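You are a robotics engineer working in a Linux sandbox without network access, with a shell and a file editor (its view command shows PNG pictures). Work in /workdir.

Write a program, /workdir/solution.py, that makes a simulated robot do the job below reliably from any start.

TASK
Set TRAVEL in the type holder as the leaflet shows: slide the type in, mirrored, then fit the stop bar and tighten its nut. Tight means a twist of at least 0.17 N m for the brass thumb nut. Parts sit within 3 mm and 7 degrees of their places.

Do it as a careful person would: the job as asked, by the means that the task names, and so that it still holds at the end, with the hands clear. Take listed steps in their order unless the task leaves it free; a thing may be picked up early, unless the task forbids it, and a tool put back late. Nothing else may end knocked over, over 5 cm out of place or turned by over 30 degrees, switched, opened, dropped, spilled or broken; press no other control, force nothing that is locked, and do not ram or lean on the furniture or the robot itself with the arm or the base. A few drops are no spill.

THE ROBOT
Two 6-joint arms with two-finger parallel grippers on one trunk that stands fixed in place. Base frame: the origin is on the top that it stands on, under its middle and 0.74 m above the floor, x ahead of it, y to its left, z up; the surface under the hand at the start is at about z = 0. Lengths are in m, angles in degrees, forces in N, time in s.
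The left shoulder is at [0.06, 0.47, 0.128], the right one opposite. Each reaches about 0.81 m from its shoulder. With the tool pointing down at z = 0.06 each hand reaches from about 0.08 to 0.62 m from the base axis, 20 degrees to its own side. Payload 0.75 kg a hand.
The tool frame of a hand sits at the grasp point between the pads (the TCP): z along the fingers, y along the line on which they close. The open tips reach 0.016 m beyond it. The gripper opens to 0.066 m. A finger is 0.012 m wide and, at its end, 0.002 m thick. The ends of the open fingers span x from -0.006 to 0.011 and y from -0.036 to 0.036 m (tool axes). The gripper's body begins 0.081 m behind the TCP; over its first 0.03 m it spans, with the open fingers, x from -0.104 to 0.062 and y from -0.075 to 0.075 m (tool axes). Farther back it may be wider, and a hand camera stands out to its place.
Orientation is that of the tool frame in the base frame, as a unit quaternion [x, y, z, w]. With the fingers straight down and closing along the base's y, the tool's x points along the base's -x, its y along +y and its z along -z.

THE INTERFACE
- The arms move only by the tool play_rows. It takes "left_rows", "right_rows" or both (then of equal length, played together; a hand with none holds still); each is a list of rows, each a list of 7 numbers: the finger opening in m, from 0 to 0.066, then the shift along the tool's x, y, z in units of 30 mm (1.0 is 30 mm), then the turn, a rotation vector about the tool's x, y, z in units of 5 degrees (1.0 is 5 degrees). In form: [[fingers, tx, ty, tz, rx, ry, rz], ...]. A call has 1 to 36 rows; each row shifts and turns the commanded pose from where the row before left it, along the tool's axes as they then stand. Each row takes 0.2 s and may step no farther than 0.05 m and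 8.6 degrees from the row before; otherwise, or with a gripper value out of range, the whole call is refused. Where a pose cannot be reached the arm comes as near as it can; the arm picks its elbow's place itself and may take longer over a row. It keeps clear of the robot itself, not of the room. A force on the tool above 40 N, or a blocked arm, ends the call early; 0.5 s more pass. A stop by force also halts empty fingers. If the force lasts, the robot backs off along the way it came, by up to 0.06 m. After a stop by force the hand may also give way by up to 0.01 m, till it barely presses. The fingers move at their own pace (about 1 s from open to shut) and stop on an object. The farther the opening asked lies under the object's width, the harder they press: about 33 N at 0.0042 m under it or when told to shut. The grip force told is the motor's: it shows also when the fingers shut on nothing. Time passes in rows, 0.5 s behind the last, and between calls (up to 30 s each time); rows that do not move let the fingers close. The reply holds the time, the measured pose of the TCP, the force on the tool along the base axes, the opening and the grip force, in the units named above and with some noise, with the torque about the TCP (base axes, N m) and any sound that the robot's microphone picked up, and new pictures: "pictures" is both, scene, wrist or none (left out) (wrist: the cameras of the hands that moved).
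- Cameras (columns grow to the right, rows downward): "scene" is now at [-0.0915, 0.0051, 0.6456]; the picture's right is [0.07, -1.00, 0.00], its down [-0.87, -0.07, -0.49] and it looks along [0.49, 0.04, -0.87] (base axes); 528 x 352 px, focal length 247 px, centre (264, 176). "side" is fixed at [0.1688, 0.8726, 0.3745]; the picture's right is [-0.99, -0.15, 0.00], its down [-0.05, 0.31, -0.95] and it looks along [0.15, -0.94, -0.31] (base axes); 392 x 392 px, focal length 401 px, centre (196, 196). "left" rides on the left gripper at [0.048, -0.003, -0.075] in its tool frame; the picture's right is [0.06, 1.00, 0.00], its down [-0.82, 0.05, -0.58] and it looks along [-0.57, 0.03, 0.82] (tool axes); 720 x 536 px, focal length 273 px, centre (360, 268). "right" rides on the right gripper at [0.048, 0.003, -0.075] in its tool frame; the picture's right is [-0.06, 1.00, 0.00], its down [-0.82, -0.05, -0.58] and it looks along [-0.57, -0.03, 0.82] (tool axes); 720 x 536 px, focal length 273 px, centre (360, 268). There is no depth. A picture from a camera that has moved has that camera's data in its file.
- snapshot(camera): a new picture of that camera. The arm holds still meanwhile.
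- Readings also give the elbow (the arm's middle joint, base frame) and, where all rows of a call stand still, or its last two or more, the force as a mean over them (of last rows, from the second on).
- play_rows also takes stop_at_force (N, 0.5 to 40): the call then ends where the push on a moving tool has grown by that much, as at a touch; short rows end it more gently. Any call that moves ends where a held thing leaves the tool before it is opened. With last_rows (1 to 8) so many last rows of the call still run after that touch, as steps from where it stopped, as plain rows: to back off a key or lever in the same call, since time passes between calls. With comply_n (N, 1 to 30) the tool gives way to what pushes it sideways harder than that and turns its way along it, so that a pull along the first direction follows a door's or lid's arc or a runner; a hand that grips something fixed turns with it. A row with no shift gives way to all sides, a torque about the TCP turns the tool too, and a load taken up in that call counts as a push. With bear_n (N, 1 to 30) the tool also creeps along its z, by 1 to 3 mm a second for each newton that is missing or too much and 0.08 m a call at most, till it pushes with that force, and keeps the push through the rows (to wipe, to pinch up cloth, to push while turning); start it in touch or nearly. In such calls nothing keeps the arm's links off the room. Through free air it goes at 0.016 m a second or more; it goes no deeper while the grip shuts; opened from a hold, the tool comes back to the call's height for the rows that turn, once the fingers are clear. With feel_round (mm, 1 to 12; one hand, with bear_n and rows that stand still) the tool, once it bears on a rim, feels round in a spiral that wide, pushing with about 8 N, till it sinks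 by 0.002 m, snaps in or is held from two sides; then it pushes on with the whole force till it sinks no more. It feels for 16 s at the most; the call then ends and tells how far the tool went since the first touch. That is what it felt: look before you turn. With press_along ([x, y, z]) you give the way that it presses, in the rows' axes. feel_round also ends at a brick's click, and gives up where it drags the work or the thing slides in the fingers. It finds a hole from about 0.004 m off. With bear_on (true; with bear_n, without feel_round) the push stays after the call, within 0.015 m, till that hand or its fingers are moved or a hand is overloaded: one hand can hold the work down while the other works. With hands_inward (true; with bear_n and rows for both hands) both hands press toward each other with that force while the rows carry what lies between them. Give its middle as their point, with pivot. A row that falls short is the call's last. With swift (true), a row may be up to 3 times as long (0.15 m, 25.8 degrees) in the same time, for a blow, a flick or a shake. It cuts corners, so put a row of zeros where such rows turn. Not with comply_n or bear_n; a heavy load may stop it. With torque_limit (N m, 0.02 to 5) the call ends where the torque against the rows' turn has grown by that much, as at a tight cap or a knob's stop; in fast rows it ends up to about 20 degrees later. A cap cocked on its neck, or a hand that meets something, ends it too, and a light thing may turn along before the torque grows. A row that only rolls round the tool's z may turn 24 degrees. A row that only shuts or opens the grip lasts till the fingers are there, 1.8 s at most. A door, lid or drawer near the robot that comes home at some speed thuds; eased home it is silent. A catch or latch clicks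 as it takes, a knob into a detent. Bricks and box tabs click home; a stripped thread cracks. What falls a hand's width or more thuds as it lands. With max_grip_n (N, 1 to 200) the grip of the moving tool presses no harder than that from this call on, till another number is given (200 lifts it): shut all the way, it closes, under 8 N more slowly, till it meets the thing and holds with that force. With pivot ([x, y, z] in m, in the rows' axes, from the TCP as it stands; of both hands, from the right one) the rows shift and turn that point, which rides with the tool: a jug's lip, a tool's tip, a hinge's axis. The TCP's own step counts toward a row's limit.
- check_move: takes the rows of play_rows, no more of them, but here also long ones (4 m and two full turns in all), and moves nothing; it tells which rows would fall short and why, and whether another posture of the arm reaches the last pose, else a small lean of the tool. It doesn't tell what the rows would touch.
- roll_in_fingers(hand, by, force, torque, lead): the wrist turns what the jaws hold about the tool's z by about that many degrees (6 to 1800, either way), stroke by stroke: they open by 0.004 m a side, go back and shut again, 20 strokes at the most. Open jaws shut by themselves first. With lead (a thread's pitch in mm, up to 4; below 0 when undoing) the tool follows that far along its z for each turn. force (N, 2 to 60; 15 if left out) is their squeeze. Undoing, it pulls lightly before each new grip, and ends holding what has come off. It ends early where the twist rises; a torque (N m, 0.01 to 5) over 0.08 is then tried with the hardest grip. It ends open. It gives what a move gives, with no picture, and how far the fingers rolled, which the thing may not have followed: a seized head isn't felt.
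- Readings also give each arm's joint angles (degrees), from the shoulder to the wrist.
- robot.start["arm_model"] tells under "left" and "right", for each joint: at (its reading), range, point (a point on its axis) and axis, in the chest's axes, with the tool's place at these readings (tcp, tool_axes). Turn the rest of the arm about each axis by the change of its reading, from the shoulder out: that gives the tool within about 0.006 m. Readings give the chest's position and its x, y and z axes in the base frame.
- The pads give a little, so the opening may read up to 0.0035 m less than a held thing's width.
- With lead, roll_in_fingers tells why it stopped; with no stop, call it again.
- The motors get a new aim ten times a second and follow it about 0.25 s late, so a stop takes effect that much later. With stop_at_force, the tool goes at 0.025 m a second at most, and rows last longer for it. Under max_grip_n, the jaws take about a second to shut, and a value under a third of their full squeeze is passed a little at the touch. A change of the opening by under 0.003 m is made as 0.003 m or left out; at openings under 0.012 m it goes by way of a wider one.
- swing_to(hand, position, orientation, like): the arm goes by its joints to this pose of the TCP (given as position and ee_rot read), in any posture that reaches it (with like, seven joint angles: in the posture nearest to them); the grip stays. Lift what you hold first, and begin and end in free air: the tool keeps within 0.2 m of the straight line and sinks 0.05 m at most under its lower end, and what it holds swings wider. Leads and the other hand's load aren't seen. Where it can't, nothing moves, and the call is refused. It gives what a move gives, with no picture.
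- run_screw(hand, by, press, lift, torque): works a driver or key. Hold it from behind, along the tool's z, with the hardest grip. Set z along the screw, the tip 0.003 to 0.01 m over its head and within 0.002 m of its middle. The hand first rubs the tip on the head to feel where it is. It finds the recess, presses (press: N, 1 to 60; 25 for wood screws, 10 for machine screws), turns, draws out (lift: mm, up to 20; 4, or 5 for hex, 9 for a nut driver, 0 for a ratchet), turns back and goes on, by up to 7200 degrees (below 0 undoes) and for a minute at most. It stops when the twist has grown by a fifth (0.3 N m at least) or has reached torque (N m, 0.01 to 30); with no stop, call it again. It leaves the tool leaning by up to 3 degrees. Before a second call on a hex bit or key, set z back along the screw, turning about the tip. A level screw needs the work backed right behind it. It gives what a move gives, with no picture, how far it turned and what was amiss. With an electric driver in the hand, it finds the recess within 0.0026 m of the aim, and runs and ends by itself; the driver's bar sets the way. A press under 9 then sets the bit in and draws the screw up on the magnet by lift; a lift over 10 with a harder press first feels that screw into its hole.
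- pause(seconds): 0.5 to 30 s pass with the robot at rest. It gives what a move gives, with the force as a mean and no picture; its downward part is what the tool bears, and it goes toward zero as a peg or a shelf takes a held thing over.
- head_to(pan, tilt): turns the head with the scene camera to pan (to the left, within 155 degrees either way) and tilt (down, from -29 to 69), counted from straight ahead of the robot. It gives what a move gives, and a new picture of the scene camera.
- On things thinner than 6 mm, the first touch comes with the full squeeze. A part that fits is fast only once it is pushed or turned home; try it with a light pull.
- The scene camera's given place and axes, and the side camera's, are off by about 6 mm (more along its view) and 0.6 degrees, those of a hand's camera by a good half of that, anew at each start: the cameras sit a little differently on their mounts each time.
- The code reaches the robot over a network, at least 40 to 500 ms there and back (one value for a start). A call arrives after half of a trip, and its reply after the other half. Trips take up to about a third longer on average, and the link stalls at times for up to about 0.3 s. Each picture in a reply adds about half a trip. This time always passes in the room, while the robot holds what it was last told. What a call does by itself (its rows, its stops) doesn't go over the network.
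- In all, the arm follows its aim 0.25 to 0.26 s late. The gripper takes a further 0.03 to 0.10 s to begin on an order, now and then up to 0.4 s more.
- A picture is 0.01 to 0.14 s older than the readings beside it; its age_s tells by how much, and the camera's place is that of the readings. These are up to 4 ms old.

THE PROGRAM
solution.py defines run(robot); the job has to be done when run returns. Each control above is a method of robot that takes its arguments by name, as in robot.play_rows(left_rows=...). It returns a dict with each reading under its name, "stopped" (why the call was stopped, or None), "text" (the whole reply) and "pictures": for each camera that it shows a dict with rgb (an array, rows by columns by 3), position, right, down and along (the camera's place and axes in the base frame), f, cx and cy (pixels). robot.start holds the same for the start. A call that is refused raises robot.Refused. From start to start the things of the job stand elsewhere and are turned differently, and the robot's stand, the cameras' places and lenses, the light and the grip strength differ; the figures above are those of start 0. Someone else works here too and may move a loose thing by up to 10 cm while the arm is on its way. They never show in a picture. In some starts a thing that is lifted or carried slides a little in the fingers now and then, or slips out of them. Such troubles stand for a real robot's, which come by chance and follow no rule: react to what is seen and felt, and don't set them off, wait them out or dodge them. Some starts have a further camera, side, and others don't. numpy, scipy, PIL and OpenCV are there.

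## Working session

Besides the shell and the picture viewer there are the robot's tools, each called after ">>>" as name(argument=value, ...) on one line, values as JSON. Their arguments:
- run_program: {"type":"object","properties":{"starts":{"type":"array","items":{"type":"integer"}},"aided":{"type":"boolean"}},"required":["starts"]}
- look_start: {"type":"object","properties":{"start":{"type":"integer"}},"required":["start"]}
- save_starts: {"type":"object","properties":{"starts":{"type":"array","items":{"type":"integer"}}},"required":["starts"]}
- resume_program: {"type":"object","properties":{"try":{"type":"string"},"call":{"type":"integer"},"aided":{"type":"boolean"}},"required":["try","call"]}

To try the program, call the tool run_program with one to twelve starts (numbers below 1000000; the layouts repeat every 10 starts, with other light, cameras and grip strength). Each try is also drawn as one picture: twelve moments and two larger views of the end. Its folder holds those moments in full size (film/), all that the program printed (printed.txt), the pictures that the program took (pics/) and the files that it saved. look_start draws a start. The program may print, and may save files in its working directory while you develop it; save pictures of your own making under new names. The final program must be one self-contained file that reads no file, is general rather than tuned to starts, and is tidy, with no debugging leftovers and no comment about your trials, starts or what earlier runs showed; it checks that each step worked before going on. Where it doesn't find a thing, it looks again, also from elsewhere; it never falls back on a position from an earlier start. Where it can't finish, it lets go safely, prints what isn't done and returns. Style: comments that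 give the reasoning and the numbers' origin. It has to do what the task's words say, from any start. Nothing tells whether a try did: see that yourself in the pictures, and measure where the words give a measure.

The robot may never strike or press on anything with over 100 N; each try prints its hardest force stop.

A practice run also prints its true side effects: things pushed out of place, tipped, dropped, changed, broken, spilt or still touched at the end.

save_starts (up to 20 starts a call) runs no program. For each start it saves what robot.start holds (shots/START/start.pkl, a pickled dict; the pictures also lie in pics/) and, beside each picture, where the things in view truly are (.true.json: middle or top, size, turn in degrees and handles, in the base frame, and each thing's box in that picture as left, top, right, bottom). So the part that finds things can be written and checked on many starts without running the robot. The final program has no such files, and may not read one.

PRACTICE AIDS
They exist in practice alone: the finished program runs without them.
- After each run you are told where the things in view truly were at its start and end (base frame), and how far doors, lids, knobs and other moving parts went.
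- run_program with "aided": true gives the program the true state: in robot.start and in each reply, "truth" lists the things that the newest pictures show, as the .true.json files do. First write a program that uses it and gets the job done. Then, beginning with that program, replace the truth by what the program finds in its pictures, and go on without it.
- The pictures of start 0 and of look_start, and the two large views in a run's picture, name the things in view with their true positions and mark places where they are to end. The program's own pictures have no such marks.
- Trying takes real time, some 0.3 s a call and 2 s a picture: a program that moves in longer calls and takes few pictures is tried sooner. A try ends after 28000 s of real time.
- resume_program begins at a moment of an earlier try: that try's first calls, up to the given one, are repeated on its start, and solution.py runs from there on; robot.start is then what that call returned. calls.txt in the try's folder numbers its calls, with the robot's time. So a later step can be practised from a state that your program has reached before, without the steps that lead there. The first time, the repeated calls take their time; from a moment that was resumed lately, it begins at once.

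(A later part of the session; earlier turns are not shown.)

```bash
cd /workdir && sed -n 1,420p src/60_job.py
```

```text
# --------------------------------------------------------------------- job

# The leaflet's order, from the closed end of the channel, and where each part is to sit.
LINE = [LETTERS[name] for name in ("ornament", *"LEVART", "ornament")] + [SPACER]
PARTS = LINE + [BAR, NUT]
HOMES = [at(0, END_Y - 2 * sum(part.half[1] for part in LINE[:k]) - LINE[k].half[1], LANDING)
         for k in range(len(LINE))] + [at(0, POST_Y, RAILS), at(POST_X, POST_Y, RAILS + BAR.top)]

TRAY = 4.0          # height of the trays' felt
CLEAR = 62.0        # fingertips this high carry any part over the stud
STAGE_Y = -100.0    # where parts are set down on the landing
OVER_RAILS = RAILS + 5      # fingertips this high clear the rails and reach 6 mm down a type's body
TIGHT = 0.17        # N m, from the task
TRIES = 6

# Views of the holder for calibration, in its frame: x, y, z, yaw, lean.
VIEWS = {
    "left": [(30, 0, 150, 0, 0), (10, 40, 90, 0, 15), (35, -50, 80, 0, -10), (0, 60, 110, -90, 0),
             (0, -30, 75, -90, 0), (20, 110, 100, -40, 0), (0, 0, 120, 60, 10), (0, -70, 75, 90, 0),
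             (0, -80, 60, 0, 0)],
    "right": [(0, -170, 150, 90, 20), (0, -120, 80, 90, 25), (-30, -160, 110, 135, 10),
              (30, -160, 110, 45, 10), (20, -190, 120, 0, 0), (0, -200, 80, 90, 0)],
}
OVERVIEWS = {"left": [down(320, 160, 230), down(400, 220, 230), down(280, 280, 230, -90), down(260, 60, 230)],
             "right": [down(310, -60, 230, 60, 10), down(300, -100, 230, 90, 25), down(240, 0, 230, 30)]}
PARK = {"left": down(290, 400, 150), "right": down(240, -260, 200)}
# Middles of the patches of the table that are searched for parts, each in one picture.
PATCHES = [(x, y) for y in (450, 350, -100, 0, 100, 250, -200) for x in (230, 370)]
AROUND = [(0, 0), (0, 80), (0, -80), (90, 45), (90, -45), (-90, 45), (-90, -45)]
# Sideways shifts with which a hole is tried on its post; its chamfer catches from 1 mm off.
FEELERS = [(0, 0), (0, 0), (0, 1), (0, -1), (1, 0), (-1, 0)]


class Job:
    def __init__(self, robot):
        self.left, self.right = Arm(robot, "left"), Arm(robot, "right")
        self.busy = self.left               # the arm that is not parked
        self.source = None                  # where its fingers took the part that they carry
        self.holder = None
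        self.poses = [None] * len(PARTS)    # where each part was last seen
        self.done = 0                       # how many of the parts are set

    part = property(lambda self: PARTS[self.done])
    home = property(lambda self: HOMES[self.done])

    def local(self, pose):
        """A pose's point in the holder's frame."""
        return moved(inv(self.holder), pose[:3, 3])

    # ---- moving

    def rise(self, arm):
        if arm.pose[2, 3] < CLEAR - 4:
            arm.move(at(z=CLEAR - arm.pose[2, 3]) @ arm.pose, pace=8, rest=0)

    def park(self, arm):
        if norm(gap(arm.pose, PARK[arm.side])[:3]) > 20:
            self.rise(arm)
            arm.move(PARK[arm.side])

    def view(self, arm, goal, opening=None):
        """Up, across and down to goal, once the other arm is out of the way; takes a picture there."""
        self.park(self.right if arm is self.left else self.left)
        self.busy = arm
        if norm(gap(arm.pose, goal)[:2]) > 5 or opening is not None:
            self.rise(arm)
            arm.opening = opening or arm.opening
            if goal[2, 3] < CLEAR - 4:
                arm.move(at(z=CLEAR - goal[2, 3]) @ goal, rest=0)
        arm.move(goal, picture=True)
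        return arm.look()

    def let_go(self):
        """Frees the hand after a trouble. What it still carries goes back to where it stood."""
        arm, source, self.source = self.busy, self.source, None
        if source is not None and arm.width > 8:
            self.view(arm, at(z=5) @ source)
            arm.move(source, pace=2, touching=True)
        arm.relax()
        if arm.opening == 0:
            arm.set_fingers(arm.width + 8)
        self.rise(arm)

    # ---- seeing

    def overview(self, arm):
        """A picture from high up that shows the holder, and its rough pose."""
        for pose in OVERVIEWS[arm.side]:
            shot = self.view(arm, pose, OPEN)
            holder = spot_holder(shot)
            if holder is not None:
                return shot, holder
        raise Trouble("the holder is not in sight")

    def calibrate(self, arm):
        """Learns the arm's hidden errors from pictures of the holder, which also ties both arms together."""
        arm.error, arm.frame = np.zeros(len(ERROR_SIGMA)), np.eye(4)
        shot, holder = self.overview(arm)
        arm.error[SEAT][:3] = match_fingers(shot)
        sights = []
        for view in [None] + VIEWS[arm.side]:
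            if view is not None:
                if arm.joints_for(holder @ down(*view)) is None:
                    continue
                shot = self.view(arm, holder @ down(*view))
            rough = len(sights) < 4
            pose, share, count = match_holder(shot, holder, 15 if rough else 6, 5 if rough else 2)
            if share > 0.5 and count > 40:
                sights.append((shot, pose))
                holder, _ = calibrate(arm, sights, holder, closely=False)
        if len(sights) < 0.6 * len(VIEWS[arm.side]):
            raise Trouble("too few pictures show the holder clearly")
        holder, shares = calibrate(arm, sights, holder, closely=True)
        note("cal", arm.side, holder[:2, 3], round(yaw_of(holder), 2), np.array(shares[:len(sights)]), np.array(shares[len(sights):]))  # DEV
        if min(shares[:len(sights)]) < 0.45:
            raise Trouble("the pictures of the holder do not agree")
        if arm is self.left:
            self.holder = holder
        arm.frame = self.holder @ inv(holder)

    def track_holder(self, arm):
        """Follows small shifts of the holder in the hand's present picture."""
        shot = arm.look()
        to_camera = inv(shot.camera()) @ self.holder
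        numbers, [(share, count)] = fit([(shot, FILLED_HOLDER, lambda n: nudged(to_camera, n))], np.zeros(6),
                                        np.r_[2, 2, 0.01, 1e-4, 1e-4, 0.01], (8, 4, 2))
        note("      holder", numbers[:2], round(np.degrees(numbers[5]), 2), round(share, 2), count)  # DEV
        if share < 0.45:
            raise Trouble("the holder is not where it was")
        self.holder = self.holder @ at(*numbers[:2], 0, np.degrees(numbers[5]))

    def find_holder(self):
        """Finds the holder anew, however far it has gone."""
        shot, holder = self.overview(self.left)
        holder = shot.camera() @ match_holder(shot, holder, 15, 5)[0]
        self.holder = at(*holder[:2, 3], 0, yaw_of(holder))
        self.track_holder(self.left)
        self.view(self.left, self.holder @ down(15, -40, 100))
        self.track_holder(self.left)

    def survey(self, x, y):
        """A picture of a patch of the table from the nearer hand, or None if it is out of reach."""
        arm, yaw = (self.left, -90) if y > 60 else (self.right, 90)
        for lean in (0, 15, 30):
            pose = down(x, y, 20, yaw, lean) @ motion((-10, 0, -110))
            if 100 < x < 520 and arm.joints_for(pose) is not None:
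                return self.view(arm, pose, OPEN)
        return None

    def search(self, patches, wanted):
        """Looks at one patch after another until the wanted parts are found."""
        for patch in patches:
            missing = [k for k in wanted if self.poses[k] is None]
            shot = self.survey(*patch) if missing else None
            for k in missing if shot else []:
                near_holder = np.all(np.abs(self.local(at(*patch))[:2]) < np.add(HOLDER_HALF, 80))
                floors = (TRAY, HOMES[k][2, 3]) if near_holder else (TRAY,)
                others = [self.holder @ home for home in HOMES[:min(self.done, len(LINE))]]
                others += [pose for pose in self.poses[self.done:] if pose is not None]
                for score, pose in (hit for floor in floors for hit in identify(shot, PARTS[k], patch, (95, 75), floor)):
                    if all(norm(gap(pose, other)[:2]) > 10 for other in others):
                        note("found", PARTS[k].name, pose[:3, 3], round(yaw_of(pose)), round(score, 2))  # DEV
                        self.poses[k] = pose
                        break

    def locate(self):
        """The pose of the part in work. If it is lost, the search begins below the hand."""
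        if self.poses[self.done] is None:
            self.search([self.lost_at + step for step in AROUND] + PATCHES, [self.done])
        if self.poses[self.done] is None:
            raise Trouble("the %s is nowhere to be seen" % self.part.name)
        return self.poses[self.done]

    def see(self, arm, pose, sigma=STANDING):
        seen = track(arm.look(), self.part, pose, sigma)
        if seen is None:
            raise Trouble("the %s is not where it should be" % self.part.name)
        return facing(seen, pose, self.part)

    # ---- handling

    def grasps(self, pose, place):
        """Ways to take the part, best first: arm, fingertips in the part's frame, width there,
        and the part's next place in the holder's frame."""
        part = self.part
        height = {BAR: 5, NUT: 8}.get(part, 12)
        quarter = 90 if part is BAR else 0
        if part is NUT:
            yaws = np.array([0, -45, -90, 45]) - yaw_of(pose)
        else:
            yaws = sorted((quarter, quarter + 180), key=lambda yaw: abs(wrapped(yaw_of(pose) + yaw + 30)))
        for yaw in yaws:
            grip = down(0, 0, height, yaw)
            if part is NUT:
                grip = grip @ motion((TIP[0], 0, 0))    # on the wrist's axis
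            yield self.left, grip, 2 * part.half[0 if part is BAR else 1], (
                place if part.period == 360 else place @ at(yaw=quarter - yaw))
        yaw = 90 - yaw_of(pose)
        if part is not NUT:
            yaw -= wrapped(yaw - 90 + quarter, 180)
        yield self.right, down(0, 0, height + 1, yaw, 20), 2 * part.half[1 if part is BAR else 0], (
            at(0, STAGE_Y, LANDING, 90 - yaw))

    def pick(self, pose, place):
        """Takes the part up. Gives the arm, the part's pose in the hand and its next place."""
        part = self.part
        for _ in range(3):
            for arm, grip, width, goal in self.grasps(pose, place):
                lookout = at(z=CLEAR - (pose @ grip)[2, 3]) @ pose @ grip
                if arm.joints_for(lookout) is not None and arm.joints_for(pose @ grip) is not None:
                    break
            else:
                raise Trouble("neither hand reaches the " + part.name)
            found = identify(self.view(arm, lookout, min(OPEN, width + 18)), part, pose[:2, 3], 50, pose[2, 3])
            if not found:
                raise Trouble("the %s is not where it was" % part.name)
            pose, before = facing(found[0][1], pose, part), pose
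            note("   look", arm.side, part.name, gap(before, pose)[:3], round(yaw_of(pose) - yaw_of(before), 1), round(found[0][0], 2))  # DEV
            if norm(gap(before, pose)[:2]) < 8 and abs(wrapped(yaw_of(pose) - yaw_of(before))) < 8:
                break
        arm.opening = min(OPEN, width + 12)
        arm.move(at(z=part.top + 4 - grip[2, 3]) @ pose @ grip, pace=8, picture=True)
        pose = self.see(arm, pose)
        arm.move(pose @ grip, pace=4)
        arm.settle(pose @ grip, 0.9)
        arm.set_fingers(0, rest=5, max_grip_n=200)
        note("   width", round(arm.width - width, 1), arm.reply[arm.side + "_grip_force"])  # DEV
        if not -3.5 < arm.width - width < 1:
            raise Trouble("the fingers did not close squarely on the " + part.name)
        x, y, z = self.local(pose)
        if part in LINE and abs(x) < MOUTH_HALF and MOUTH_Y - 16 < y < 0 and z < RAILS - 4:
            # Its foot may be under the rails.
            held = inv(arm.pose) @ pose
            arm.move(self.holder @ at(y=STAGE_Y - y) @ inv(self.holder) @ arm.pose, pace=4, touching=True)
            pose = arm.pose @ held
        self.source = arm.pose
        return arm, inv(arm.pose) @ pose, goal

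    def hover(self, arm, held, place):
        """Brings the held part over its place and sees both again. Gives its pose in the hand."""
        goal = self.holder @ place @ inv(held)
        self.view(arm, at(z=CLEAR - goal[2, 3]) @ goal)
        self.track_holder(arm)
        return inv(arm.pose) @ self.see(arm, arm.pose @ held, HANGING)

    def put(self, arm, held, place, release):
        """Stands the held part on the landing and opens the fingers to release."""
        held = self.hover(arm, held, place)
        goal = self.holder @ place @ inv(held)
        arm.move(at(z=4) @ goal, pace=8)
        arm.settle(at(z=3) @ goal, 0.8)
        arm.move(at(z=-1) @ goal, pace=2, touching=True)
        note("   down", gap(arm.pose, goal)[:3])  # DEV
        arm.relax()
        self.source = None
        arm.set_fingers(release)

    def fetch(self, place):
        """Gets the part into the left hand; the right one passes it over by way of the landing."""
        arm, held, goal = self.pick(self.locate(), place)
        if arm is self.right:
            self.put(arm, held, goal, arm.width + 16)
            arm, held, goal = self.pick(self.holder @ goal, place)
            if arm is self.right:
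                raise Trouble("the left hand does not reach the landing")
        return held, goal

    # ---- the type

    def type_at(self, y):
        """How far along the channel the type has really got, if it is near y."""
        self.track_holder(self.left)
        return self.local(self.see(self.left, self.holder @ at(0, y, LANDING)))[1]

    def slide(self, end):
        """Takes the type from the stage into the channel, loose between the fingers so that the
        rails can guide it. Each step puts the course right; the first ones are short, since
        joints turn back there."""
        arm = self.left
        yaw = 180 * round(yaw_of(inv(self.holder) @ arm.pose) / 180)
        for y in [STAGE_Y + 3, STAGE_Y + 9, *np.arange(STAGE_Y + 25, end - 5, 20), end]:
            goal = self.holder @ down(0, y, OVER_RAILS, yaw)
            arm.move(goal, pace=5, picture=y == end)
            if norm(gap(arm.pose, goal)[:3]) > 2.5: note("      slide", y, gap(arm.pose, goal)[:3])  # DEV
            if norm(gap(arm.pose, goal)[:3]) > 6:
                raise Trouble("the %s jams in the channel" % self.part.name)
        return self.type_at(end - 1)

    def push(self, start):
        """Pushes the type home with the back of one finger, since none fits between two pieces.
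        The hand leans by 15 degrees, so that the other finger passes over those already set."""
        arm, home = self.left, self.home[1, 3]

        def pusher(y, z=0):
            tip = 0, y - self.part.half[1], OVER_RAILS + z
            return self.holder @ motion(tip, (np.radians(15), 0, 0)) @ down(y=OPEN / 2)

        arm.move(at(z=max(0, OVER_RAILS + 16 - arm.pose[2, 3])) @ arm.pose, pace=8)
        arm.opening = OPEN
        arm.move(pusher(start - 5, 16), pace=8)
        arm.move(pusher(start - 5), pace=5)
        for y in np.linspace(start - 5, home - 3, 4 + int((home - start) / 30))[1:]:
            arm.move(pusher(y), pace=3)
        for over in (0.5, 1.5, 3, 4):
            arm.move(pusher(home + over), pace=2, touching=True, picture=True)
            short = home - self.type_at(home)
            note("   push", over, round(short, 2), gap(arm.pose, pusher(home))[:3], arm.reply["left_contact_force"])  # DEV
            if short < 0.6:
                break
        arm.move(pusher(home - 4), pace=4)
        if abs(short) > 1.5:
            raise Trouble("the %s stops %.1f mm short" % (self.part.name, short))

    def set_type(self):
        x, y, z = self.local(self.locate())
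        if abs(x) < 4 and THROAT_Y < y < END_Y and z < RAILS - 4:     # in the channel from an earlier try
            self.view(self.left, self.holder @ down(0, y, CLEAR), OPEN)
            y = self.type_at(y)
        else:
            held, place = self.fetch(at(0, STAGE_Y, LANDING))
            self.put(self.left, held, place, 2 * self.part.half[1] + 2.5)
            y = self.slide(max(THROAT_Y + 13, self.home[1, 3] - 14))
        self.push(y)

    # ---- the stop bar and its nut

    def line_up(self, held, place, shift):
        """Holds the part 2 mm over the stud, in line with place. Gives the fingertips' pose for
        the place, and the part's in the hand."""
        arm, over = self.left, at(z=STUD_TOP + 2 - place[2, 3])
        held = self.hover(arm, held, place)
        arm.move(at(z=2) @ over @ self.holder @ place @ inv(held), pace=4, picture=True)
        held = inv(arm.pose) @ self.see(arm, arm.pose @ held, HANGING)
        goal = self.holder @ at(*shift) @ place @ inv(held)
        arm.settle(over @ goal, 0.5)
        return goal, held

    def set_bar(self):
        arm = self.left
        if norm(self.local(self.locate()) - self.home[:3, 3]) > 4:
            held, place = self.fetch(self.home)
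            for shift in FEELERS:
                goal, held = self.line_up(held, place, shift)
                # Past the stud's top, past the pin's, and home. The arm may lag by 2.5 mm in free air.
                for height in (STUD_TOP - 5, PIN_TOP - 4, RAILS - 0.5):
                    arm.move(at(z=height - RAILS) @ goal, pace=1.5, touching=True)
                    left_over = arm.pose[2, 3] - goal[2, 3] + RAILS - height
                    note("   bar", height, round(left_over, 1), gap(arm.pose, goal)[:2], arm.reply["left_contact_force"])  # DEV
                    if left_over > 3.2:
                        break
                else:
                    break
            else:
                raise Trouble("the stop bar does not go over the posts")
            arm.relax()
            self.source = None
            arm.set_fingers(OPEN)
        self.view(arm, self.holder @ down(0, POST_Y, CLEAR))
        self.track_holder(arm)
        if norm(self.local(self.see(arm, self.holder @ self.home)) - self.home[:3, 3]) > 2.5:
            raise Trouble("the stop bar is not seated")

    def start_nut(self):
        """Stands the nut on the stud and turns it until the thread holds it against a light pull."""
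        arm = self.left
        held, place = self.fetch(at(POST_X, POST_Y, STUD_TOP - 1, 90))
        for shift in FEELERS:
            goal, held = self.line_up(held, place, shift)
            arm.move(at(z=-2) @ goal, pace=1.5, touching=True)
            note("   nut down", gap(arm.pose, goal)[:3], arm.reply["left_contact_force"])  # DEV
            arm.roll(270)
            low = arm.pose
            note("   nut rolled", low[2, 3] - goal[2, 3], arm.reply["left_contact_force"], arm.reply["stopped"])  # DEV
            arm.move(at(z=5) @ low, pace=2, touching=True)
            note("   nut pull", arm.pose[2, 3] - low[2, 3], arm.pose[2, 3] - goal[2, 3], arm.reply["left_contact_force"])  # DEV
            if arm.pose[2, 3] - low[2, 3] < 2.5:
                self.source = None
                arm.relax()
                arm.set_fingers(38)
                return
            arm.roll(-270)      # undoes whatever may have caught
        raise Trouble("the thumb nut does not take the thread")

    def over_nut(self, height, yaw):
        """Brings the open fingers round the nut, whose underside is near that height. It has to
        be in the middle of the pads, or they walk off it when they slip. Gives the height as seen."""
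        arm, nut = self.left, at(POST_X, POST_Y, height)
        grip = nut @ down(0, 0, 7.5, yaw)
        arm.move(self.holder @ grip, pace=6, picture=True)
        seen = self.local(self.see(arm, self.holder @ nut))
        self.holder = self.holder @ at(*(seen - nut[:3, 3])[:2])    # the holder creeps under the strokes
        arm.settle(self.holder @ grip, 0.7)
        return seen[2]

    def tighten(self):
        """Twists the nut with a hard grip until it is well past tight, or the pads slip. Gives the
        most that three readings in a row showed beyond the wrist's own friction, in N m."""
        arm, idle, twists = self.left, [], [0, 0]
        self.over_nut(self.home[2, 3], 30)
        for _ in range(5):
            arm.roll(3, rest=0)
            idle.append(arm.twist())
        arm.set_fingers(0, rest=6, max_grip_n=200)
        best = 0
        while len(twists) < 20 and best < 1.6 * TIGHT and arm.roll(3, rest=0):
            twists.append(arm.twist() - np.mean(idle[1:]))
            best = max(best, np.mean(twists[-3:]))
        note("   tighten", np.array(idle), np.array(twists), round(best, 3), arm.width, arm.reply["stopped"])  # DEV
        arm.set_fingers(38)
        return best

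    def set_nut(self):
        arm = self.left
        if norm((self.local(self.locate()) - self.home[:3, 3])[:2]) > 5:
            self.start_nut()
            height = STUD_TOP - 2
        else:
            height = np.clip(self.locate()[2, 3], self.home[2, 3], STUD_TOP - 2)
            self.view(arm, self.holder @ down(POST_X, POST_Y, CLEAR), 38)
        # The nut has some 7 mm to go at 1 mm a turn, in strokes of three quarters of a turn.
```

```bash
cd /workdir && sed -n 421,900p src/60_job.py; cat exp/rec.py exp/dev.py exp/r4.py mkresume.py
```

```text
        for _ in range(16):
            seen = self.over_nut(height, 90)
            arm.set_fingers(0, rest=6, max_grip_n=12)
            free = arm.move(self.holder @ down(POST_X, POST_Y, height + 6.5, -180), touching=True, torque_limit=0.08)
            note("   stroke", round(height, 1), round(seen, 1), free, round(yaw_of(arm.pose)), round(arm.twist(), 2), arm.width, self.local(arm.pose), arm.reply["stopped"])  # DEV
            arm.set_fingers(38)
            height = max(self.home[2, 3], height - 0.7)
            if seen < self.home[2, 3] + 3 and (not free or height == self.home[2, 3]):
                if self.tighten() > 1.15 * TIGHT:
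                    return
        raise Trouble("the thumb nut does not come tight")

    # ---- the whole

    def recover(self):
        """Frees the hand and forgets what may have moved."""
        self.let_go()
        self.lost_at = self.busy.pose[:2, 3]
        self.poses[self.done] = None
        self.find_holder()

    def attempt(self, step, recover):
        for count in range(TRIES):
            try:
                if count:
                    recover()
                return step()
            except Trouble as trouble:
                if count == TRIES - 1:
                    raise
                print("Trying again, as %s." % trouble)
                note("   TROUBLE", trouble, self.busy.side, self.busy.pose[:3, 3], self.busy.width, self.busy.reply["text"][:300])  # DEV

    def run(self):
        for arm in (self.left, self.right):
            self.attempt(lambda: self.calibrate(arm), self.let_go)
        self.attempt(lambda: self.search(PATCHES, range(len(PARTS))), self.let_go)
        self.lost_at = self.holder[:2, 3]
        self.set_parts()

    def set_parts(self):
        while self.done < len(PARTS):
            note("==", self.part.name)  # DEV
            self.attempt({BAR: self.set_bar, NUT: self.set_nut}.get(self.part, self.set_type), self.recover)
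            self.done += 1
        self.park(self.left)


import pickle, numpy as np, cv2
class Rec:
    def __init__(s,robot):
        s.r=robot;s.start=robot.start;s.Refused=robot.Refused;s.f=open('log.pkl','wb');s.tag='';s.n=-1
        s.dump('start',{},robot.start)
    def dump(s,name,kw,o):
        s.n+=1;o=dict(o);o['pictures']={c:{**p,'rgb':cv2.imencode('.png',p['rgb'])[1]} for c,p in o.get('pictures',{}).items()}
        pickle.dump((name,kw,o,s.tag),s.f);s.f.flush()
    def __getattr__(s,name):
        def f(**kw):
            o=getattr(s.r,name)(**kw);s.last=o;s.dump(name,kw,o);return o
        return f

import traceback,time
np.set_printoptions(precision=2,suppress=True,linewidth=200,legacy='1.25')
REC=[None]
def note(*a):
    print('%4d'%REC[0].n if REC[0] else '',*a)
def run(robot):
    REC[0]=Rec(robot);job=Job(REC[0])
    try: job.run()
    finally:
        print('cpu',time.process_time())
        pickle.dump({a.side:(a.error,a.frame) for a in (job.left,job.right)}|{'holder':job.holder},open('cal.pkl','wb'))
def run(robot):
    job=resumed(robot)
    job.done=9;job.poses[9]=at(340.66,-25,4,88);job.poses[10]=at(280.4,-50.4,4,0)
    job.track_holder(job.left)
    job.set_parts()
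"""mkresume.py run call : writes exp/state.py with the job's state after that call"""
from lag import *
import base64
run,call=sys.argv[1],int(sys.argv[2])
L,A,H=arms(run);st={'start':{k:v for k,v in L[0][2].items() if k not in('pictures','truth')},'holder':H}
for s in A:
    D=[d for d in lagdata(run,s) if d['i']<=call];st[s]=(A[s].error,A[s].frame,D[-1]['aims'][-1])
    st[s+'_opening']=[1000*kw[s+'_rows'][-1][0] for n,kw,o,t in L[1:call+1] if kw.get(s+'_rows')][-1:];st[s+'_opening']=(st[s+'_opening']+[66])[0]
st['now']={k:v for k,v in [o for n,kw,o,t in L[:call+1] if n!='snapshot'][-1].items() if k not in('pictures','truth')}|{'pictures':{}}
open('exp/state.py','w').write('\nimport base64,pickle\nSTATE=pickle.loads(base64.b64decode(%r))\n'%base64.b64encode(pickle.dumps(st)).decode()+'''
def resumed(robot):
    robot.start={**STATE['start'],**STATE['now']}
    REC[0]=Rec(robot);job=Job(REC[0]);job.holder=STATE['holder']
    for a in(job.left,job.right):
        a.error,a.frame,a.aim=STATE[a.side];a.opening=STATE[a.side+'_opening']
    pickle.dump({a.side:(a.error,a.frame) for a in (job.left,job.right)}|{'holder':job.holder}|{a.side+'_aim':a.aim for a in (job.left,job.right)},open('cal.pkl','wb'))
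    return job
''')
```

```bash
cd /workdir && ls runs | tail -8 && cat runs/019_start4/printed.txt | tail -40 && cat fakearm.py logs.py t19.py show.py
```

```text
015_start3
016_start3
017_start3
018_start3
019_start0
019_start1
019_start2
019_start4
Trying again, as the left hand cannot reach [263. -79.  62.].
 165    TROUBLE the left hand cannot reach [263. -79.  62.] left [263.37 -78.98  62.14] 38.0 time: 374.6
left_position: [0.2565, -0.0788, 0.083]
left_ee_rot: [-0.047, 0.999, -0.002, -0.026]
left_contact_force: [-1.2, 4.1, 0.0]
left_wrist_torque: [-0.05, -0.04, -0.02]
left_width: 0.038
left_grip_force: 0.1
left_joint angles: [69.3, 61.6, 0.0, 16.0, 3.0, 103.1, 75.3]
left_elbow: [0.1629, 0.19
cpu 30.243426607
Traceback (most recent call last):
  File "solution.py", line 1274, in run
    try: job.run()
         ~~~~~~~^^
  File "solution.py", line 1244, in run
    self.set_parts()
    ~~~~~~~~~~~~~~^^
  File "solution.py", line 1249, in set_parts
    self.attempt({BAR: self.set_bar, NUT: self.set_nut}.get(self.part, self.set_type), self.recover)
    ~~~~~~~~~~~~^^^^^^^^^^^^^^^^^^^^^^^^^^^^^^^^^^^^^^^^^^^^^^^^^^^^^^^^^^^^^^^^^^^^^^^^^^^^^^^^^^^^
  File "solution.py", line 1231, in attempt
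    recover()
    ~~~~~~~^^
  File "solution.py", line 1222, in recover
    self.let_go()
    ~~~~~~~~~~~^^
  File "solution.py", line 864, in let_go
    arm.relax()
    ~~~~~~~~~^^
  File "solution.py", line 291, in relax
    self.move(self.pose, touching=True)
    ~~~~~~~~~^^^^^^^^^^^^^^^^^^^^^^^^^^
  File "solution.py", line 254, in move
    raise Trouble("the %s hand cannot reach %s" % (self.side, np.round(goal[:3, 3])))
<run_path>.Trouble: the left hand cannot reach [263. -79.  62.]
import importlib,sys,glob,pickle,types
import numpy as np
from logs import load,pic
np.set_printoptions(precision=2,suppress=True,linewidth=200)
def lib():
    src=''.join(open(f).read() for f in sorted(glob.glob('/workdir/src/*.py')))
    open('/workdir/lib_tmp.py','w').write(src+'\ndef note(*a): print(*a)\n')
    import lib_tmp;return lib_tmp
S=lib()
def mkarm(start,side):
    return S.Arm(types.SimpleNamespace(start=start),side)
def shot(arm,o):
    o=dict(o);p=o['pictures'][arm.side]
    o['pictures']={arm.side:pic(p) if p['rgb'].ndim<3 else p};arm.read(o);return S.Shot(arm)
def draw(sh,items,box=None,k=1,gamma=1):
    import cv2
    im=(255*(sh.rgb[...,::-1]/255.)**gamma).astype(np.uint8);x0,y0=0,0
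    if box is not None: x0,y0,x1,y1=[int(v) for v in box];im=cv2.copyMakeBorder(im,200,200,200,200,0)[y0+200:y1+200,x0+200:x1+200]
    im=cv2.resize(im,None,fx=k,fy=k,interpolation=cv2.INTER_CUBIC)
    for P,M in items:
        for u in sh.project(S.moved(M,P)):
            cv2.circle(im,tuple(np.int32(((u-[x0,y0]+.5)*k-.5)*16)),16 if k>1 else 10,(255,0,255),-1,cv2.LINE_AA,4)
    return im
def arms(run):
    L=load(run);c=pickle.load(open(f'/workdir/runs/{run}/cal.pkl','rb'));A={}
    for s in('left','right'):
        A[s]=mkarm(L[0][2],s);A[s].error,A[s].frame=c[s]
    return L,A,c['holder']
import pickle,cv2,numpy as np
def load(run):
    out=[];f=open(f'/workdir/runs/{run}/log.pkl','rb')
    while True:
        try: out.append(pickle.load(f))
        except (EOFError,pickle.UnpicklingError): break
    return out
def pic(p):
    return {**p,'rgb':cv2.imdecode(p['rgb'],1)}
from fakearm import *
import cv2,sys
run='016_start3';L,A,H=arms(run);a=A['left']
def shots(run):
    L,A,H=arms(run);a=A['left'];last=None
    for i,(n,k,o,t) in enumerate(L):
        if 'left_position' in o: last=o
        if 'left' in o.get('pictures',{}) and i:
            yield i,shot(a,{**last,'pictures':o['pictures']}),H,a
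if __name__=='__main__':
  ims=[]
  for run,want in (('016_start3',(3,107,202)),('014_start3',(40,41,160,176,48))):
    for i,sh,H,a in shots(run):
        if i not in want: continue
        M=np.linalg.inv(sh.camera())@H
        P=np.linalg.inv(H)@a.pose
        if i in (40,41): N=np.linalg.inv(sh.camera())@S.at(280.4,-49,4)
        elif i==48: N=M@S.at(19,-43,43)
        else:
            n,q=S.fit([(sh,S.FILLED_HOLDER,lambda n:S.nudged(M,n))],np.zeros(6),np.r_[2,2,.01,1e-4,1e-4,.01],(8,4,2));M=S.nudged(M,n)
            N=M@S.at(19,-43,31)
        p,share,like=S.examine(sh,S.NUT,sh.camera()@N);d=np.linalg.inv(sh.camera()@N)@p;print(run,i,P[:3,3],round(S.yaw_of(P)),d[:3,3],share,like)
        o=S.Outline().circle(0,0,16,11.5,(0,0),2).circle(0,0,16,3,(0,0),1)
        c=sh.project(S.moved(N,[0,0,12]))
        ims.append(draw(sh,[(o.points,N)],(c[0]-50,c[1]-50,c[0]+50,c[1]+50),4,.8)[:396,:396])
  cv2.imwrite('v/a.png',np.vstack([np.hstack(ims[:4]),np.hstack(ims[4:8])]))
"""show.py run a:b|i,j [box] [k] : montage of wrist pictures"""
from logs import *
import cv2,sys,os
if os.path.exists('v/a.png'): os.remove('v/a.png')
items=[]
for spec in sys.argv[1].split('+'):
    run,sel=spec.split('/');L=load(run);has=[i for i,(n,k,o,t) in enumerate(L) if o.get('pictures') and i]
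    if ':' in sel: a,b=sel.split(':');idx=[i for i in has if int(a)<=i<=int(b or 1e9)]
    else: idx=[int(v) for v in sel.split(',') if int(v) in has]
    items+=[(i,L[i][2]['pictures']) for i in idx]
box=tuple(map(int,sys.argv[2].split(','))) if len(sys.argv)>2 else (260,110,470,290);k=float(sys.argv[3]) if len(sys.argv)>3 else 2
ims=[]
for i,p in items:
    im=pic(p.get('left') or p.get('right') or list(p.values())[0])['rgb'][box[1]:box[3],box[0]:box[2],::-1]
    im=cv2.resize((255*(im/255.)**.7).astype(np.uint8),None,fx=k,fy=k,interpolation=cv2.INTER_CUBIC);cv2.putText(im,str(i),(3,16),0,.55,(255,0,255),2);ims.append(im)
n=max(1,1700//ims[0].shape[1]);n=min(n,len(ims));ims+=[np.zeros_like(ims[0])]*(-len(ims)%n)
cv2.imwrite('v/a.png',np.vstack([np.hstack(ims[i:i+n]) for i in range(0,len(ims),n)]))
```

```bash
cd /workdir && cat runs/019_start0/printed.txt | cut -c1-220
```

```text
  11 cal left [328.95 137.24] 0.46 [0.89 0.94 0.85 0.88 0.78 0.84 0.94 0.98 0.87 0.92] [1.   1.   1.   1.   1.   1.   0.99 1.   1.   1.  ]
  19 cal right [334.65 128.94] -0.18 [0.94 0.95 0.94 0.99 0.89 0.91 0.93] [0.98 1.   1.   0.97 0.97 1.   1.  ]
  21 found ornament [298.57 378.49   4.45] 10 0.99
  22 found T [364.5  384.07   4.29] 5 0.93
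  23 found E [302.82 328.81   4.98] 5 0.99
  23 found V [233.25 372.26   4.31] 5 0.99
  24 found R [368.87 334.31   4.37] 5 0.99
  26 found L [219.32 -62.22   4.29] 2 0.98
  26 found A [163.95 -64.41   4.26] 3 0.98
  26 found ornament [274.7  -59.49   3.77] 2 1.0
  26 found spacer [ 166.37 -113.99    4.45] 3 1.0
  26 found thumb nut [ 280.58 -108.87    3.96] 0 1.0
  27 found stop bar [338.02 -79.91   2.93] 93 1.0
  27 == ornament
  29    look left ornament [ 0.28 -0.76 -0.15] -5.1 1.0
  30       track ornament [ 0.49 -0.22 -0.  ] [ 0.01 -0.    0.36] 1.0
  32    width -1.2 32.7
  34       holder [ 0.03 -0.27] -0.04 0.89 157
  34       track ornament [ 0.3   0.09 -0.74] [ 0.11 -0.38  0.43] 1.0
  36    down [ 0.16 -0.34  0.31]
  49       holder [0.1  0.16] 0.01 1.0 69
  49       track ornament [ 0.32 -0.57  0.51] [ 0.01 -0.01  0.25] 1.0
  56       holder [0.4  0.13] 0.07 1.0 59
  56       track ornament [ 0.14 -0.7   0.89] [-0.   -0.01  0.31] 1.0
  56    push 0.5 0.7 [0.45 0.9  0.17] [2.3, -2.9, -0.2]
  57       holder [ 0.18 -0.2 ] 0.08 0.93 55
  57       track ornament [ 0.08 -0.    0.75] [-0.01 -0.   -0.18] 1.0
  57    push 1.5 0.0 [0.86 0.23 0.01] [2.0, -2.8, -0.8]
  58 == L
  60    look left L [-0.35  0.97 -1.59] 0.1 0.99
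  61       track L [ 0.01 -0.1  -0.79] [ 0.   -0.01  0.03] 0.98
  64    width -1.5 32.7
  66       holder [-0.53 -0.06] -0.2 0.88 158
  66       track L [ 1.23 -0.84  0.16] [ 0.08 -1.27 -0.02] 0.93
  69    down [ 0.06 -0.62  0.03]
  82       holder [0.2  0.07] 0.08 0.95 84
  82       track L [-0.4  -0.28  0.86] [-0.02 -0.03  0.34] 0.91
  89       holder [ 0.39 -0.01] 0.12 0.94 66
  89       track L [-0.73 -0.15  0.94] [-0.   -0.02  0.01] 0.98
  89    push 0.5 0.15 [ 0.34 -0.1   0.2 ] [2.3, -4.2, -0.7]
  90 == E
  92    look left E [ 0.43 -0.73 -0.31] -0.0 0.99
  93       track E [ 0.12  0.06 -0.09] [0.   0.02 0.22] 0.98
  95    width -1.0 33.0
  97       holder [-0.89 -0.13] -0.11 0.89 157
  97       track E [-0.51  0.37  0.01] [0.01 1.   0.52] 0.91
 101    down [-0.44 -0.33 -0.71]
 113       holder [0.76 0.22] 0.07 0.76 97
 113       track E [-0.98 -1.29  1.28] [0.01 0.02 0.37] 0.9
 120       holder [-0.01  0.  ] -0.06 0.96 80
 120       track E [-0.76 -0.5   1.33] [0.03 0.04 0.36] 0.98
 120    push 0.5 0.5 [-0.01  0.7  -0.46] [2.6, -2.3, -1.4]
 121 == V
 123    look left V [-0.2  -0.28  0.34] 0.2 0.98
 124       track V [ 0.4  -0.16 -0.71] [-0.01  0.01 -0.06] 0.98
 126    width -0.9 33.4
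 128       holder [-0.83  0.03] -0.04 0.88 158
 128       track V [ 0.34 -0.5  -0.34] [-0.26 -0.79  0.1 ] 0.98
 135    down [-0.15 -0.79  0.27]
 146       holder [0.45 0.03] 0.05 0.72 96
 146       track V [-0.73  0.36  0.76] [ 0.01  0.   -0.25] 0.99
 153       holder [ 0.21 -0.15] -0.03 0.97 93
 153       track V [-0.6  -0.27  1.21] [-0.   -0.    0.13] 0.98
 153    push 0.5 0.27 [0.3  0.49 0.26] [2.5, -3.7, -0.6]
 154 == A
 156    look left A [-1.03  0.71 -1.16] -0.0 1.0
 157       track A [-0.12  0.06 -0.82] [-0.02 -0.02  0.12] 0.99
 165    width -1.6 32.7
 167       holder [-0.43 -0.08] 0.06 0.87 162
 167       track A [ 0.74 -0.87 -0.07] [-1.37 -0.77  0.25] 0.97
 170    down [-0.5   0.26 -0.61]
 180       holder [0.03 0.16] -0.13 0.81 119
 180       track A [-0.42 -0.87  0.62] [-0.01 -0.04  0.73] 0.97
 187       holder [ 0.53 -0.08] 0.13 0.92 97
 187       track A [-0.48  0.26  1.01] [ 0.   -0.03  0.49] 0.99
 187    push 0.5 -0.26 [ 0.86 -0.19 -0.05] [2.2, -3.9, -1.0]
 188 == R
 190    look left R [ 0.21 -0.31 -0.48] 0.5 1.0
 191       track R [0.01 0.   0.15] [ 0.01 -0.   -0.08] 0.99
 193    width -0.8 32.9
 195       holder [-0.59  0.13] -0.01 0.88 157
 195       track R [ 0.37  1.57 -0.24] [ 1.41 -1.45  0.51] 0.93
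 199    down [-0.07  0.24  0.14]
 208       holder [0.35 0.13] -0.12 0.82 136
 208       track R [-0.75 -0.27  0.98] [ 0.   -0.05  0.22] 0.88
 215       holder [-0.01 -0.14] 0.09 0.84 119
 215       track R [-0.16  0.63  0.73] [ 0.02 -0.01 -0.01] 0.98
 215    push 0.5 -0.63 [-0.16 -0.64 -0.13] [0.5, -2.7, -2.1]
 216 == T
 218    look left T [-0.08 -0.55  0.08] 0.4 0.96
 219       track T [ 0.23 -0.06 -0.14] [ 0.03  0.01 -0.04] 0.94
 221    width -1.3 32.7
 223       holder [-0.47  0.13] 0.03 0.87 153
 223       track T [-0.63 -0.2   0.29] [-0.04  1.08 -0.01] 0.93
 232       settle 7 [ 1.49 -0.36  0.71] [ 0.1  -0.18  0.02]
 233    down [-0.05 -0.62 -0.67]
 241       holder [0.26 0.09] -0.1 0.82 117
 241       track T [-0.2  -0.91  0.58] [0.05 0.02 0.36] 0.94
 248       holder [ 0.33 -0.01] 0.05 0.89 127
 248       track T [-0.77  0.34  0.91] [0.02 0.01 0.44] 0.97
 248    push 0.5 -0.34 [ 0.31 -0.32  0.08] [2.8, -4.7, -0.2]
 249 == ornament
 251    look left ornament [ 0.29  0.37 -0.75] 0.2 1.0
 252       track ornament [ 0.18  0.05 -0.84] [0.01 0.   0.68] 1.0
 256    width -1.0 32.8
 258       holder [-0.37 -0.18] -0.07 0.9 159
 258       track ornament [ 0.52  0.86 -0.81] [ 0.44 -0.53  0.87] 1.0
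 261    down [ 0.77 -0.16  0.54]
 269       holder [0.09 0.21] 0.12 0.85 107
 269       track ornament [ 0.4  -1.43 -0.07] [ 0.01 -0.    0.28] 1.0
 276       holder [ 0.15 -0.24] -0.07 0.82 124
 276       track ornament [ 0.25 -0.32  0.35] [ 0.   -0.    0.39] 1.0
 276    push 0.5 0.32 [0.59 0.29 0.27] [2.3, -3.3, -1.2]
 277 == spacer
 280    look right spacer [-0.26 -0.9  -2.01] -0.1 1.0
 281       track spacer [ 0.04  0.41 -0.6 ] [ 0.1   0.02 -0.02] 1.0
 285    width -1.1 32.7
 287       holder [-0.09  0.52] 0.05 0.78 156
 287       track spacer [-0.16  0.72  0.69] [-0.19  0.5  -0.19] 0.88
 290    down [-0.72 -0.14 -0.49]
 295    look left spacer [1.99 1.7  0.82] 0.2 1.0
 296       track spacer [0.29 0.03 0.57] [0.   0.05 0.15] 0.94
 299    width -1.2 32.9
 300       holder [-0.32 -0.63] -0.04 0.88 162
 300       track spacer [-0.15  0.3  -1.48] [0.11 1.56 0.54] 0.93
 302    down [0.04 0.25 0.32]
 309       holder [0.26 0.22] -0.06 0.79 107
 309       track spacer [-0.34 -1.12  0.25] [0.   0.01 0.51] 0.98
 316       holder [0.13 0.1 ] 0.06 0.81 132
 316       track spacer [-0.67  0.59  1.62] [0.02 0.02 0.13] 0.93
 316    push 0.5 -0.59 [ 0.6  -0.45 -0.52] [2.8, -4.8, -2.3]
 317 == stop bar
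 320    look right stop bar [-0.   -0.65 -0.37] 0.0 1.0
 321       track stop bar [-0.09 -0.05  0.18] [0.   0.05 0.08] 1.0
 328    width -1.0 32.9
 330       holder [0.28 0.58] -0.07 0.75 91
 330       track stop bar [-2.11 -0.68 -1.2 ] [ 1.48 -1.36  0.35] 0.67
Trying again, as the stop bar is not where it should be.
 330    TROUBLE the stop bar is not where it should be right [331.11  36.84  61.02] 12.8 time: 649.3
left_position: [0.2948, 0.3921, 0.1669]
left_ee_rot: [-0.03, 0.999, -0.022, 0.002]
left_contact_force: [1.0, -0.7, -1.2]
left_wrist_torque: [0.01, -0.01, 0.02]
left_width: 0.0656
left_grip_force: 0.0
left_joint angles: [16.5, -20.5, 0.0, 122.8, 2.4, 76.8, 19.4]
left_elbow: [0.0131, 0.484
 338       holder [-0.09 -0.01] -0.02 0.88 230
 339       holder [ 0.15 -0.26] -0.04 0.86 224
 341 found stop bar [339.85 -78.49   2.99] 93 1.0
 342    look right stop bar [ 0.03 -0.36 -0.18] -0.2 1.0
 343       track stop bar [ 0.13 -0.32 -0.14] [0.01 0.12 0.1 ] 1.0
 345    width -1.0 32.4
 347       holder [0.45 0.43] -0.01 0.73 88
 347       track stop bar [ 0.33 -0.46 -0.44] [ 0.15 -0.23 -0.1 ] 0.99
 349    down [-0.02 -0.28 -0.22]
 354    look left stop bar [ 1.6  -0.53 -0.46] -0.1 0.99
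 355       track stop bar [-0.12  0.06 -0.22] [-0.04 -0.04  0.  ] 0.99
 357    width -0.5 32.7
 359       holder [-0.51 -0.97] 0.06 0.8 185
 359       track stop bar [ 0.26 -0.24  0.16] [-0.43 -0.18  0.13] 0.85
 360       track stop bar [-0.1   0.37  0.44] [ 0.66  0.17 -0.1 ] 0.9
 364    bar 34.0 -1.0 [-0.01 -0.03] [-0.4, -0.3, 1.5]
 365    bar 24.0 0.6 [-0.05  0.13] [0.7, -0.6, 1.5]
 366    bar 20.5 0.2 [-0.02 -0.16] [-1.7, 1.4, 3.8]
 369       holder [0.18 0.49] 0.0 0.75 159
 369       track stop bar [ 0.17 -0.23 -0.59] [-0.    0.08  0.21] 0.79
 369 == thumb nut
 371    look right thumb nut [ 0.95  0.1  -2.03] 0.0 1.0
 372       track thumb nut [-0.28  0.16 -0.13] [-0.  0.  0.] 0.99
 378    width -0.2 33.1
 380       holder [0.19 0.41] -0.05 0.78 163
 380       track thumb nut [ 0.55 -0.24 -0.06] [ 0.12 -0.29  0.  ] 0.99
Trying again, as the right arm was stopped: stopped in row 6 (right hand): the held thing left the tool; the commanded pose is now the measured one.
 381    TROUBLE the right arm was stopped: stopped in row 6 (right hand): the held thing left the tool; the commanded pose is now the measured one right [330.7   37.8   27.72] 0.0 time: 772.2
left_position: [0.2953, 0.3934, 0.1656]
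left_ee_rot: [-0.03, 0.999, -0.024, 0.003]
left_contact_force: [0.3, -0.2, -0.1]
left_wrist_torque: [0.03, 0.05, 0.01]
left_width: 0.066
left_grip_force: 0.0
left_joint angles: [16.0, -20.6, 0.0, 123.1, 2.7, 76.4, 18.8]
left_elbow: [0.012, 0.4842, 
 386       holder [-0.08  0.06] -0.02 0.86 225
 387       holder [-0.33 -0.57] 0.08 0.82 213
 389 found thumb nut [336.01  56.88  11.52] 0 0.89
 391    look left thumb nut [-0.8  -1.13  2.27] 0.0 0.81
 392       track thumb nut [ 0.11  0.04 -1.02] [0.03 0.06 0.  ] 0.85
 394    width -0.2 32.8
 396       holder [ 0.3  -0.42] -0.05 0.73 141
 396       track thumb nut [-0.13 -0.67  0.04] [ 0.8  0.3 -0. ] 0.94
 397       track thumb nut [-1.65 -0.51  1.96] [-1.4   1.74  0.03] 0.83
 401    nut down [-0.19  1.24 -0.65] [-0.4, 0.6, 9.5]
 402    nut rolled -0.7932467874548763 [-1.2, -0.1, 3.5] None
 403    nut pull 0.981261127364327 0.1880143399094507 [-0.3, -0.2, -14.7]
 407       track thumb nut [-0.56 -0.59 -0.4 ] [-0.03  0.01  0.  ] 0.85
 415    stroke 37.0 36.6 True -179 0.08 24.2 [ 18.49 -42.16  43.52] None
 418       track thumb nut [-0.02  0.37 -0.91] [-0.04 -0.01  0.  ] 0.97
 425    stroke 36.3 35.4 True -180 0.08 23.3 [ 18.15 -42.57  42.34] None
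 428       track thumb nut [-0.11 -0.27 -0.53] [-0.04  0.    0.  ] 0.88
 436    stroke 35.6 35.1 True -179 0.05 23.3 [ 16.91 -42.45  42.59] None
 439       track thumb nut [ 0.37 -0.14 -0.3 ] [-0.05 -0.    0.  ] 0.88
 445    stroke 34.9 34.6 True -179 0.05 23.3 [ 16.61 -42.27  41.8 ] None
 448       track thumb nut [-0.21  0.31 -0.98] [-0.05 -0.01  0.  ] 0.89
 456    stroke 34.2 33.2 True -179 0.07 23.3 [ 15.97 -42.68  42.21] None
 459       track thumb nut [ 0.28 -0.48 -0.5 ] [-0.07  0.02 -0.  ] 0.89
 462    stroke 33.5 33.0 False 59 -0.08 24.400000000000002 [ 19.11 -41.69  39.46] stopped in row 16 (left hand): the torque grew by the amount asked; the commanded pose is now the measured one
 464       track thumb nut [-0.98  0.49  1.89] [-0.05  0.04  0.  ] 0.78
 492    tighten [0.07 0.04 0.02 0.06 0.07] [ 0.    0.    0.05  0.    0.05  0.01  0.03 -0.01  0.06  0.03  0.03  0.06  0.02  0.07  0.03  0.04  0.01  0.07  0.04  0.03] 0.052 23.5 None
 494       track thumb nut [ 0.75  0.44 -0.49] [-0.03 -0.03  0.  ] 0.86
 502    stroke 32.8 32.3 False -34 -0.03 23.3 [ 17.26 -41.42  40.42] stopped in row 30 (left hand): the torque grew by the amount asked; the commanded pose is now the measured one
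 504       track thumb nut [-0.84  0.08  1.3 ] [-0.04  0.06 -0.  ] 0.77
 532    tighten [0.02 0.02 0.04 0.04 0.06] [ 0.    0.    0.04  0.01  0.02 -0.01  0.04  0.03  0.06 -0.02  0.02  0.03  0.05  0.04  0.01  0.04  0.05  0.01 -0.    0.04] 0.043 23.8 None
 534       track thumb nut [ 0.38  0.43 -0.18] [-0.05 -0.04  0.  ] 0.93
 540    stroke 32.1 31.9 True -179 0.02 23.3 [ 20.19 -42.61  39.68] None
 543       track thumb nut [ 0.06 -0.25  0.17] [-0.06 -0.   -0.  ] 0.86
 549    stroke 31.4 31.6 False 65 -0.06 24.400000000000002 [ 17.87 -44.17  38.99] stopped in row 14 (left hand): the torque grew by the amount asked; the commanded pose is now the measured one
 551       track thumb nut [-1.04 -0.02  1.25] [-0.04  0.07 -0.  ] 0.82
 579    tighten [0.03 0.05 0.03 0.05 0.01] [ 0.    0.    0.02  0.01  0.02  0.02  0.03  0.02 -0.04  0.06  0.06  0.08  0.07  0.09  0.12  0.14  0.2   0.22  0.31  0.33] 0.287 23.099999999999998 None
cpu 44.874305975
```

```bash
cd /workdir && grep -n -A3 -B3 "TROUBLE" runs/019_start1/printed.txt runs/019_start2/printed.txt | grep -v "left_" | cut -c1-200
```

```text
runs/019_start1/printed.txt-165- 398       track thumb nut [-0.06 -0.37 -0.14] [-0.   -0.96 -0.  ] 1.0
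runs/019_start1/printed.txt-166- 402    down [ 0.06 -0.42 -1.02]
runs/019_start1/printed.txt-167-Trying again, as the thumb nut is not where it was.
runs/019_start1/printed.txt:168: 407    TROUBLE the thumb nut is not where it was left [316.05  78.39  62.73] 42.0 time: 803.2
--
runs/019_start1/printed.txt-177-Trying again, as the holder is not in sight.
runs/019_start1/printed.txt:178: 412    TROUBLE the holder is not in sight left [259.44  59.53 229.51] 65.9 time: 820.2
--
runs/019_start1/printed.txt-187-Trying again, as the holder is not in sight.
runs/019_start1/printed.txt:188: 417    TROUBLE the holder is not in sight left [259.81  61.7  230.94] 65.9 time: 836.7
--
runs/019_start1/printed.txt-197-Trying again, as the holder is not in sight.
runs/019_start1/printed.txt:198: 422    TROUBLE the holder is not in sight left [259.9   59.79 229.19] 65.9 time: 853.2
--
runs/019_start1/printed.txt-207-Trying again, as the holder is not in sight.
runs/019_start1/printed.txt:208: 427    TROUBLE the holder is not in sight left [259.94  59.96 229.27] 65.9 time: 869.5
--
runs/019_start2/printed.txt-151- 361       track thumb nut [-0.54  0.63 -0.62] [ 0.76 -0.46  0.01] 1.0
runs/019_start2/printed.txt-152- 368    down [-0.11  0.36  1.24]
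runs/019_start2/printed.txt-153-Trying again, as the thumb nut is not where it was.
runs/019_start2/printed.txt:154: 373    TROUBLE the thumb nut is not where it was left [316.58  77.96  63.77] 42.0 time: 690.0
```

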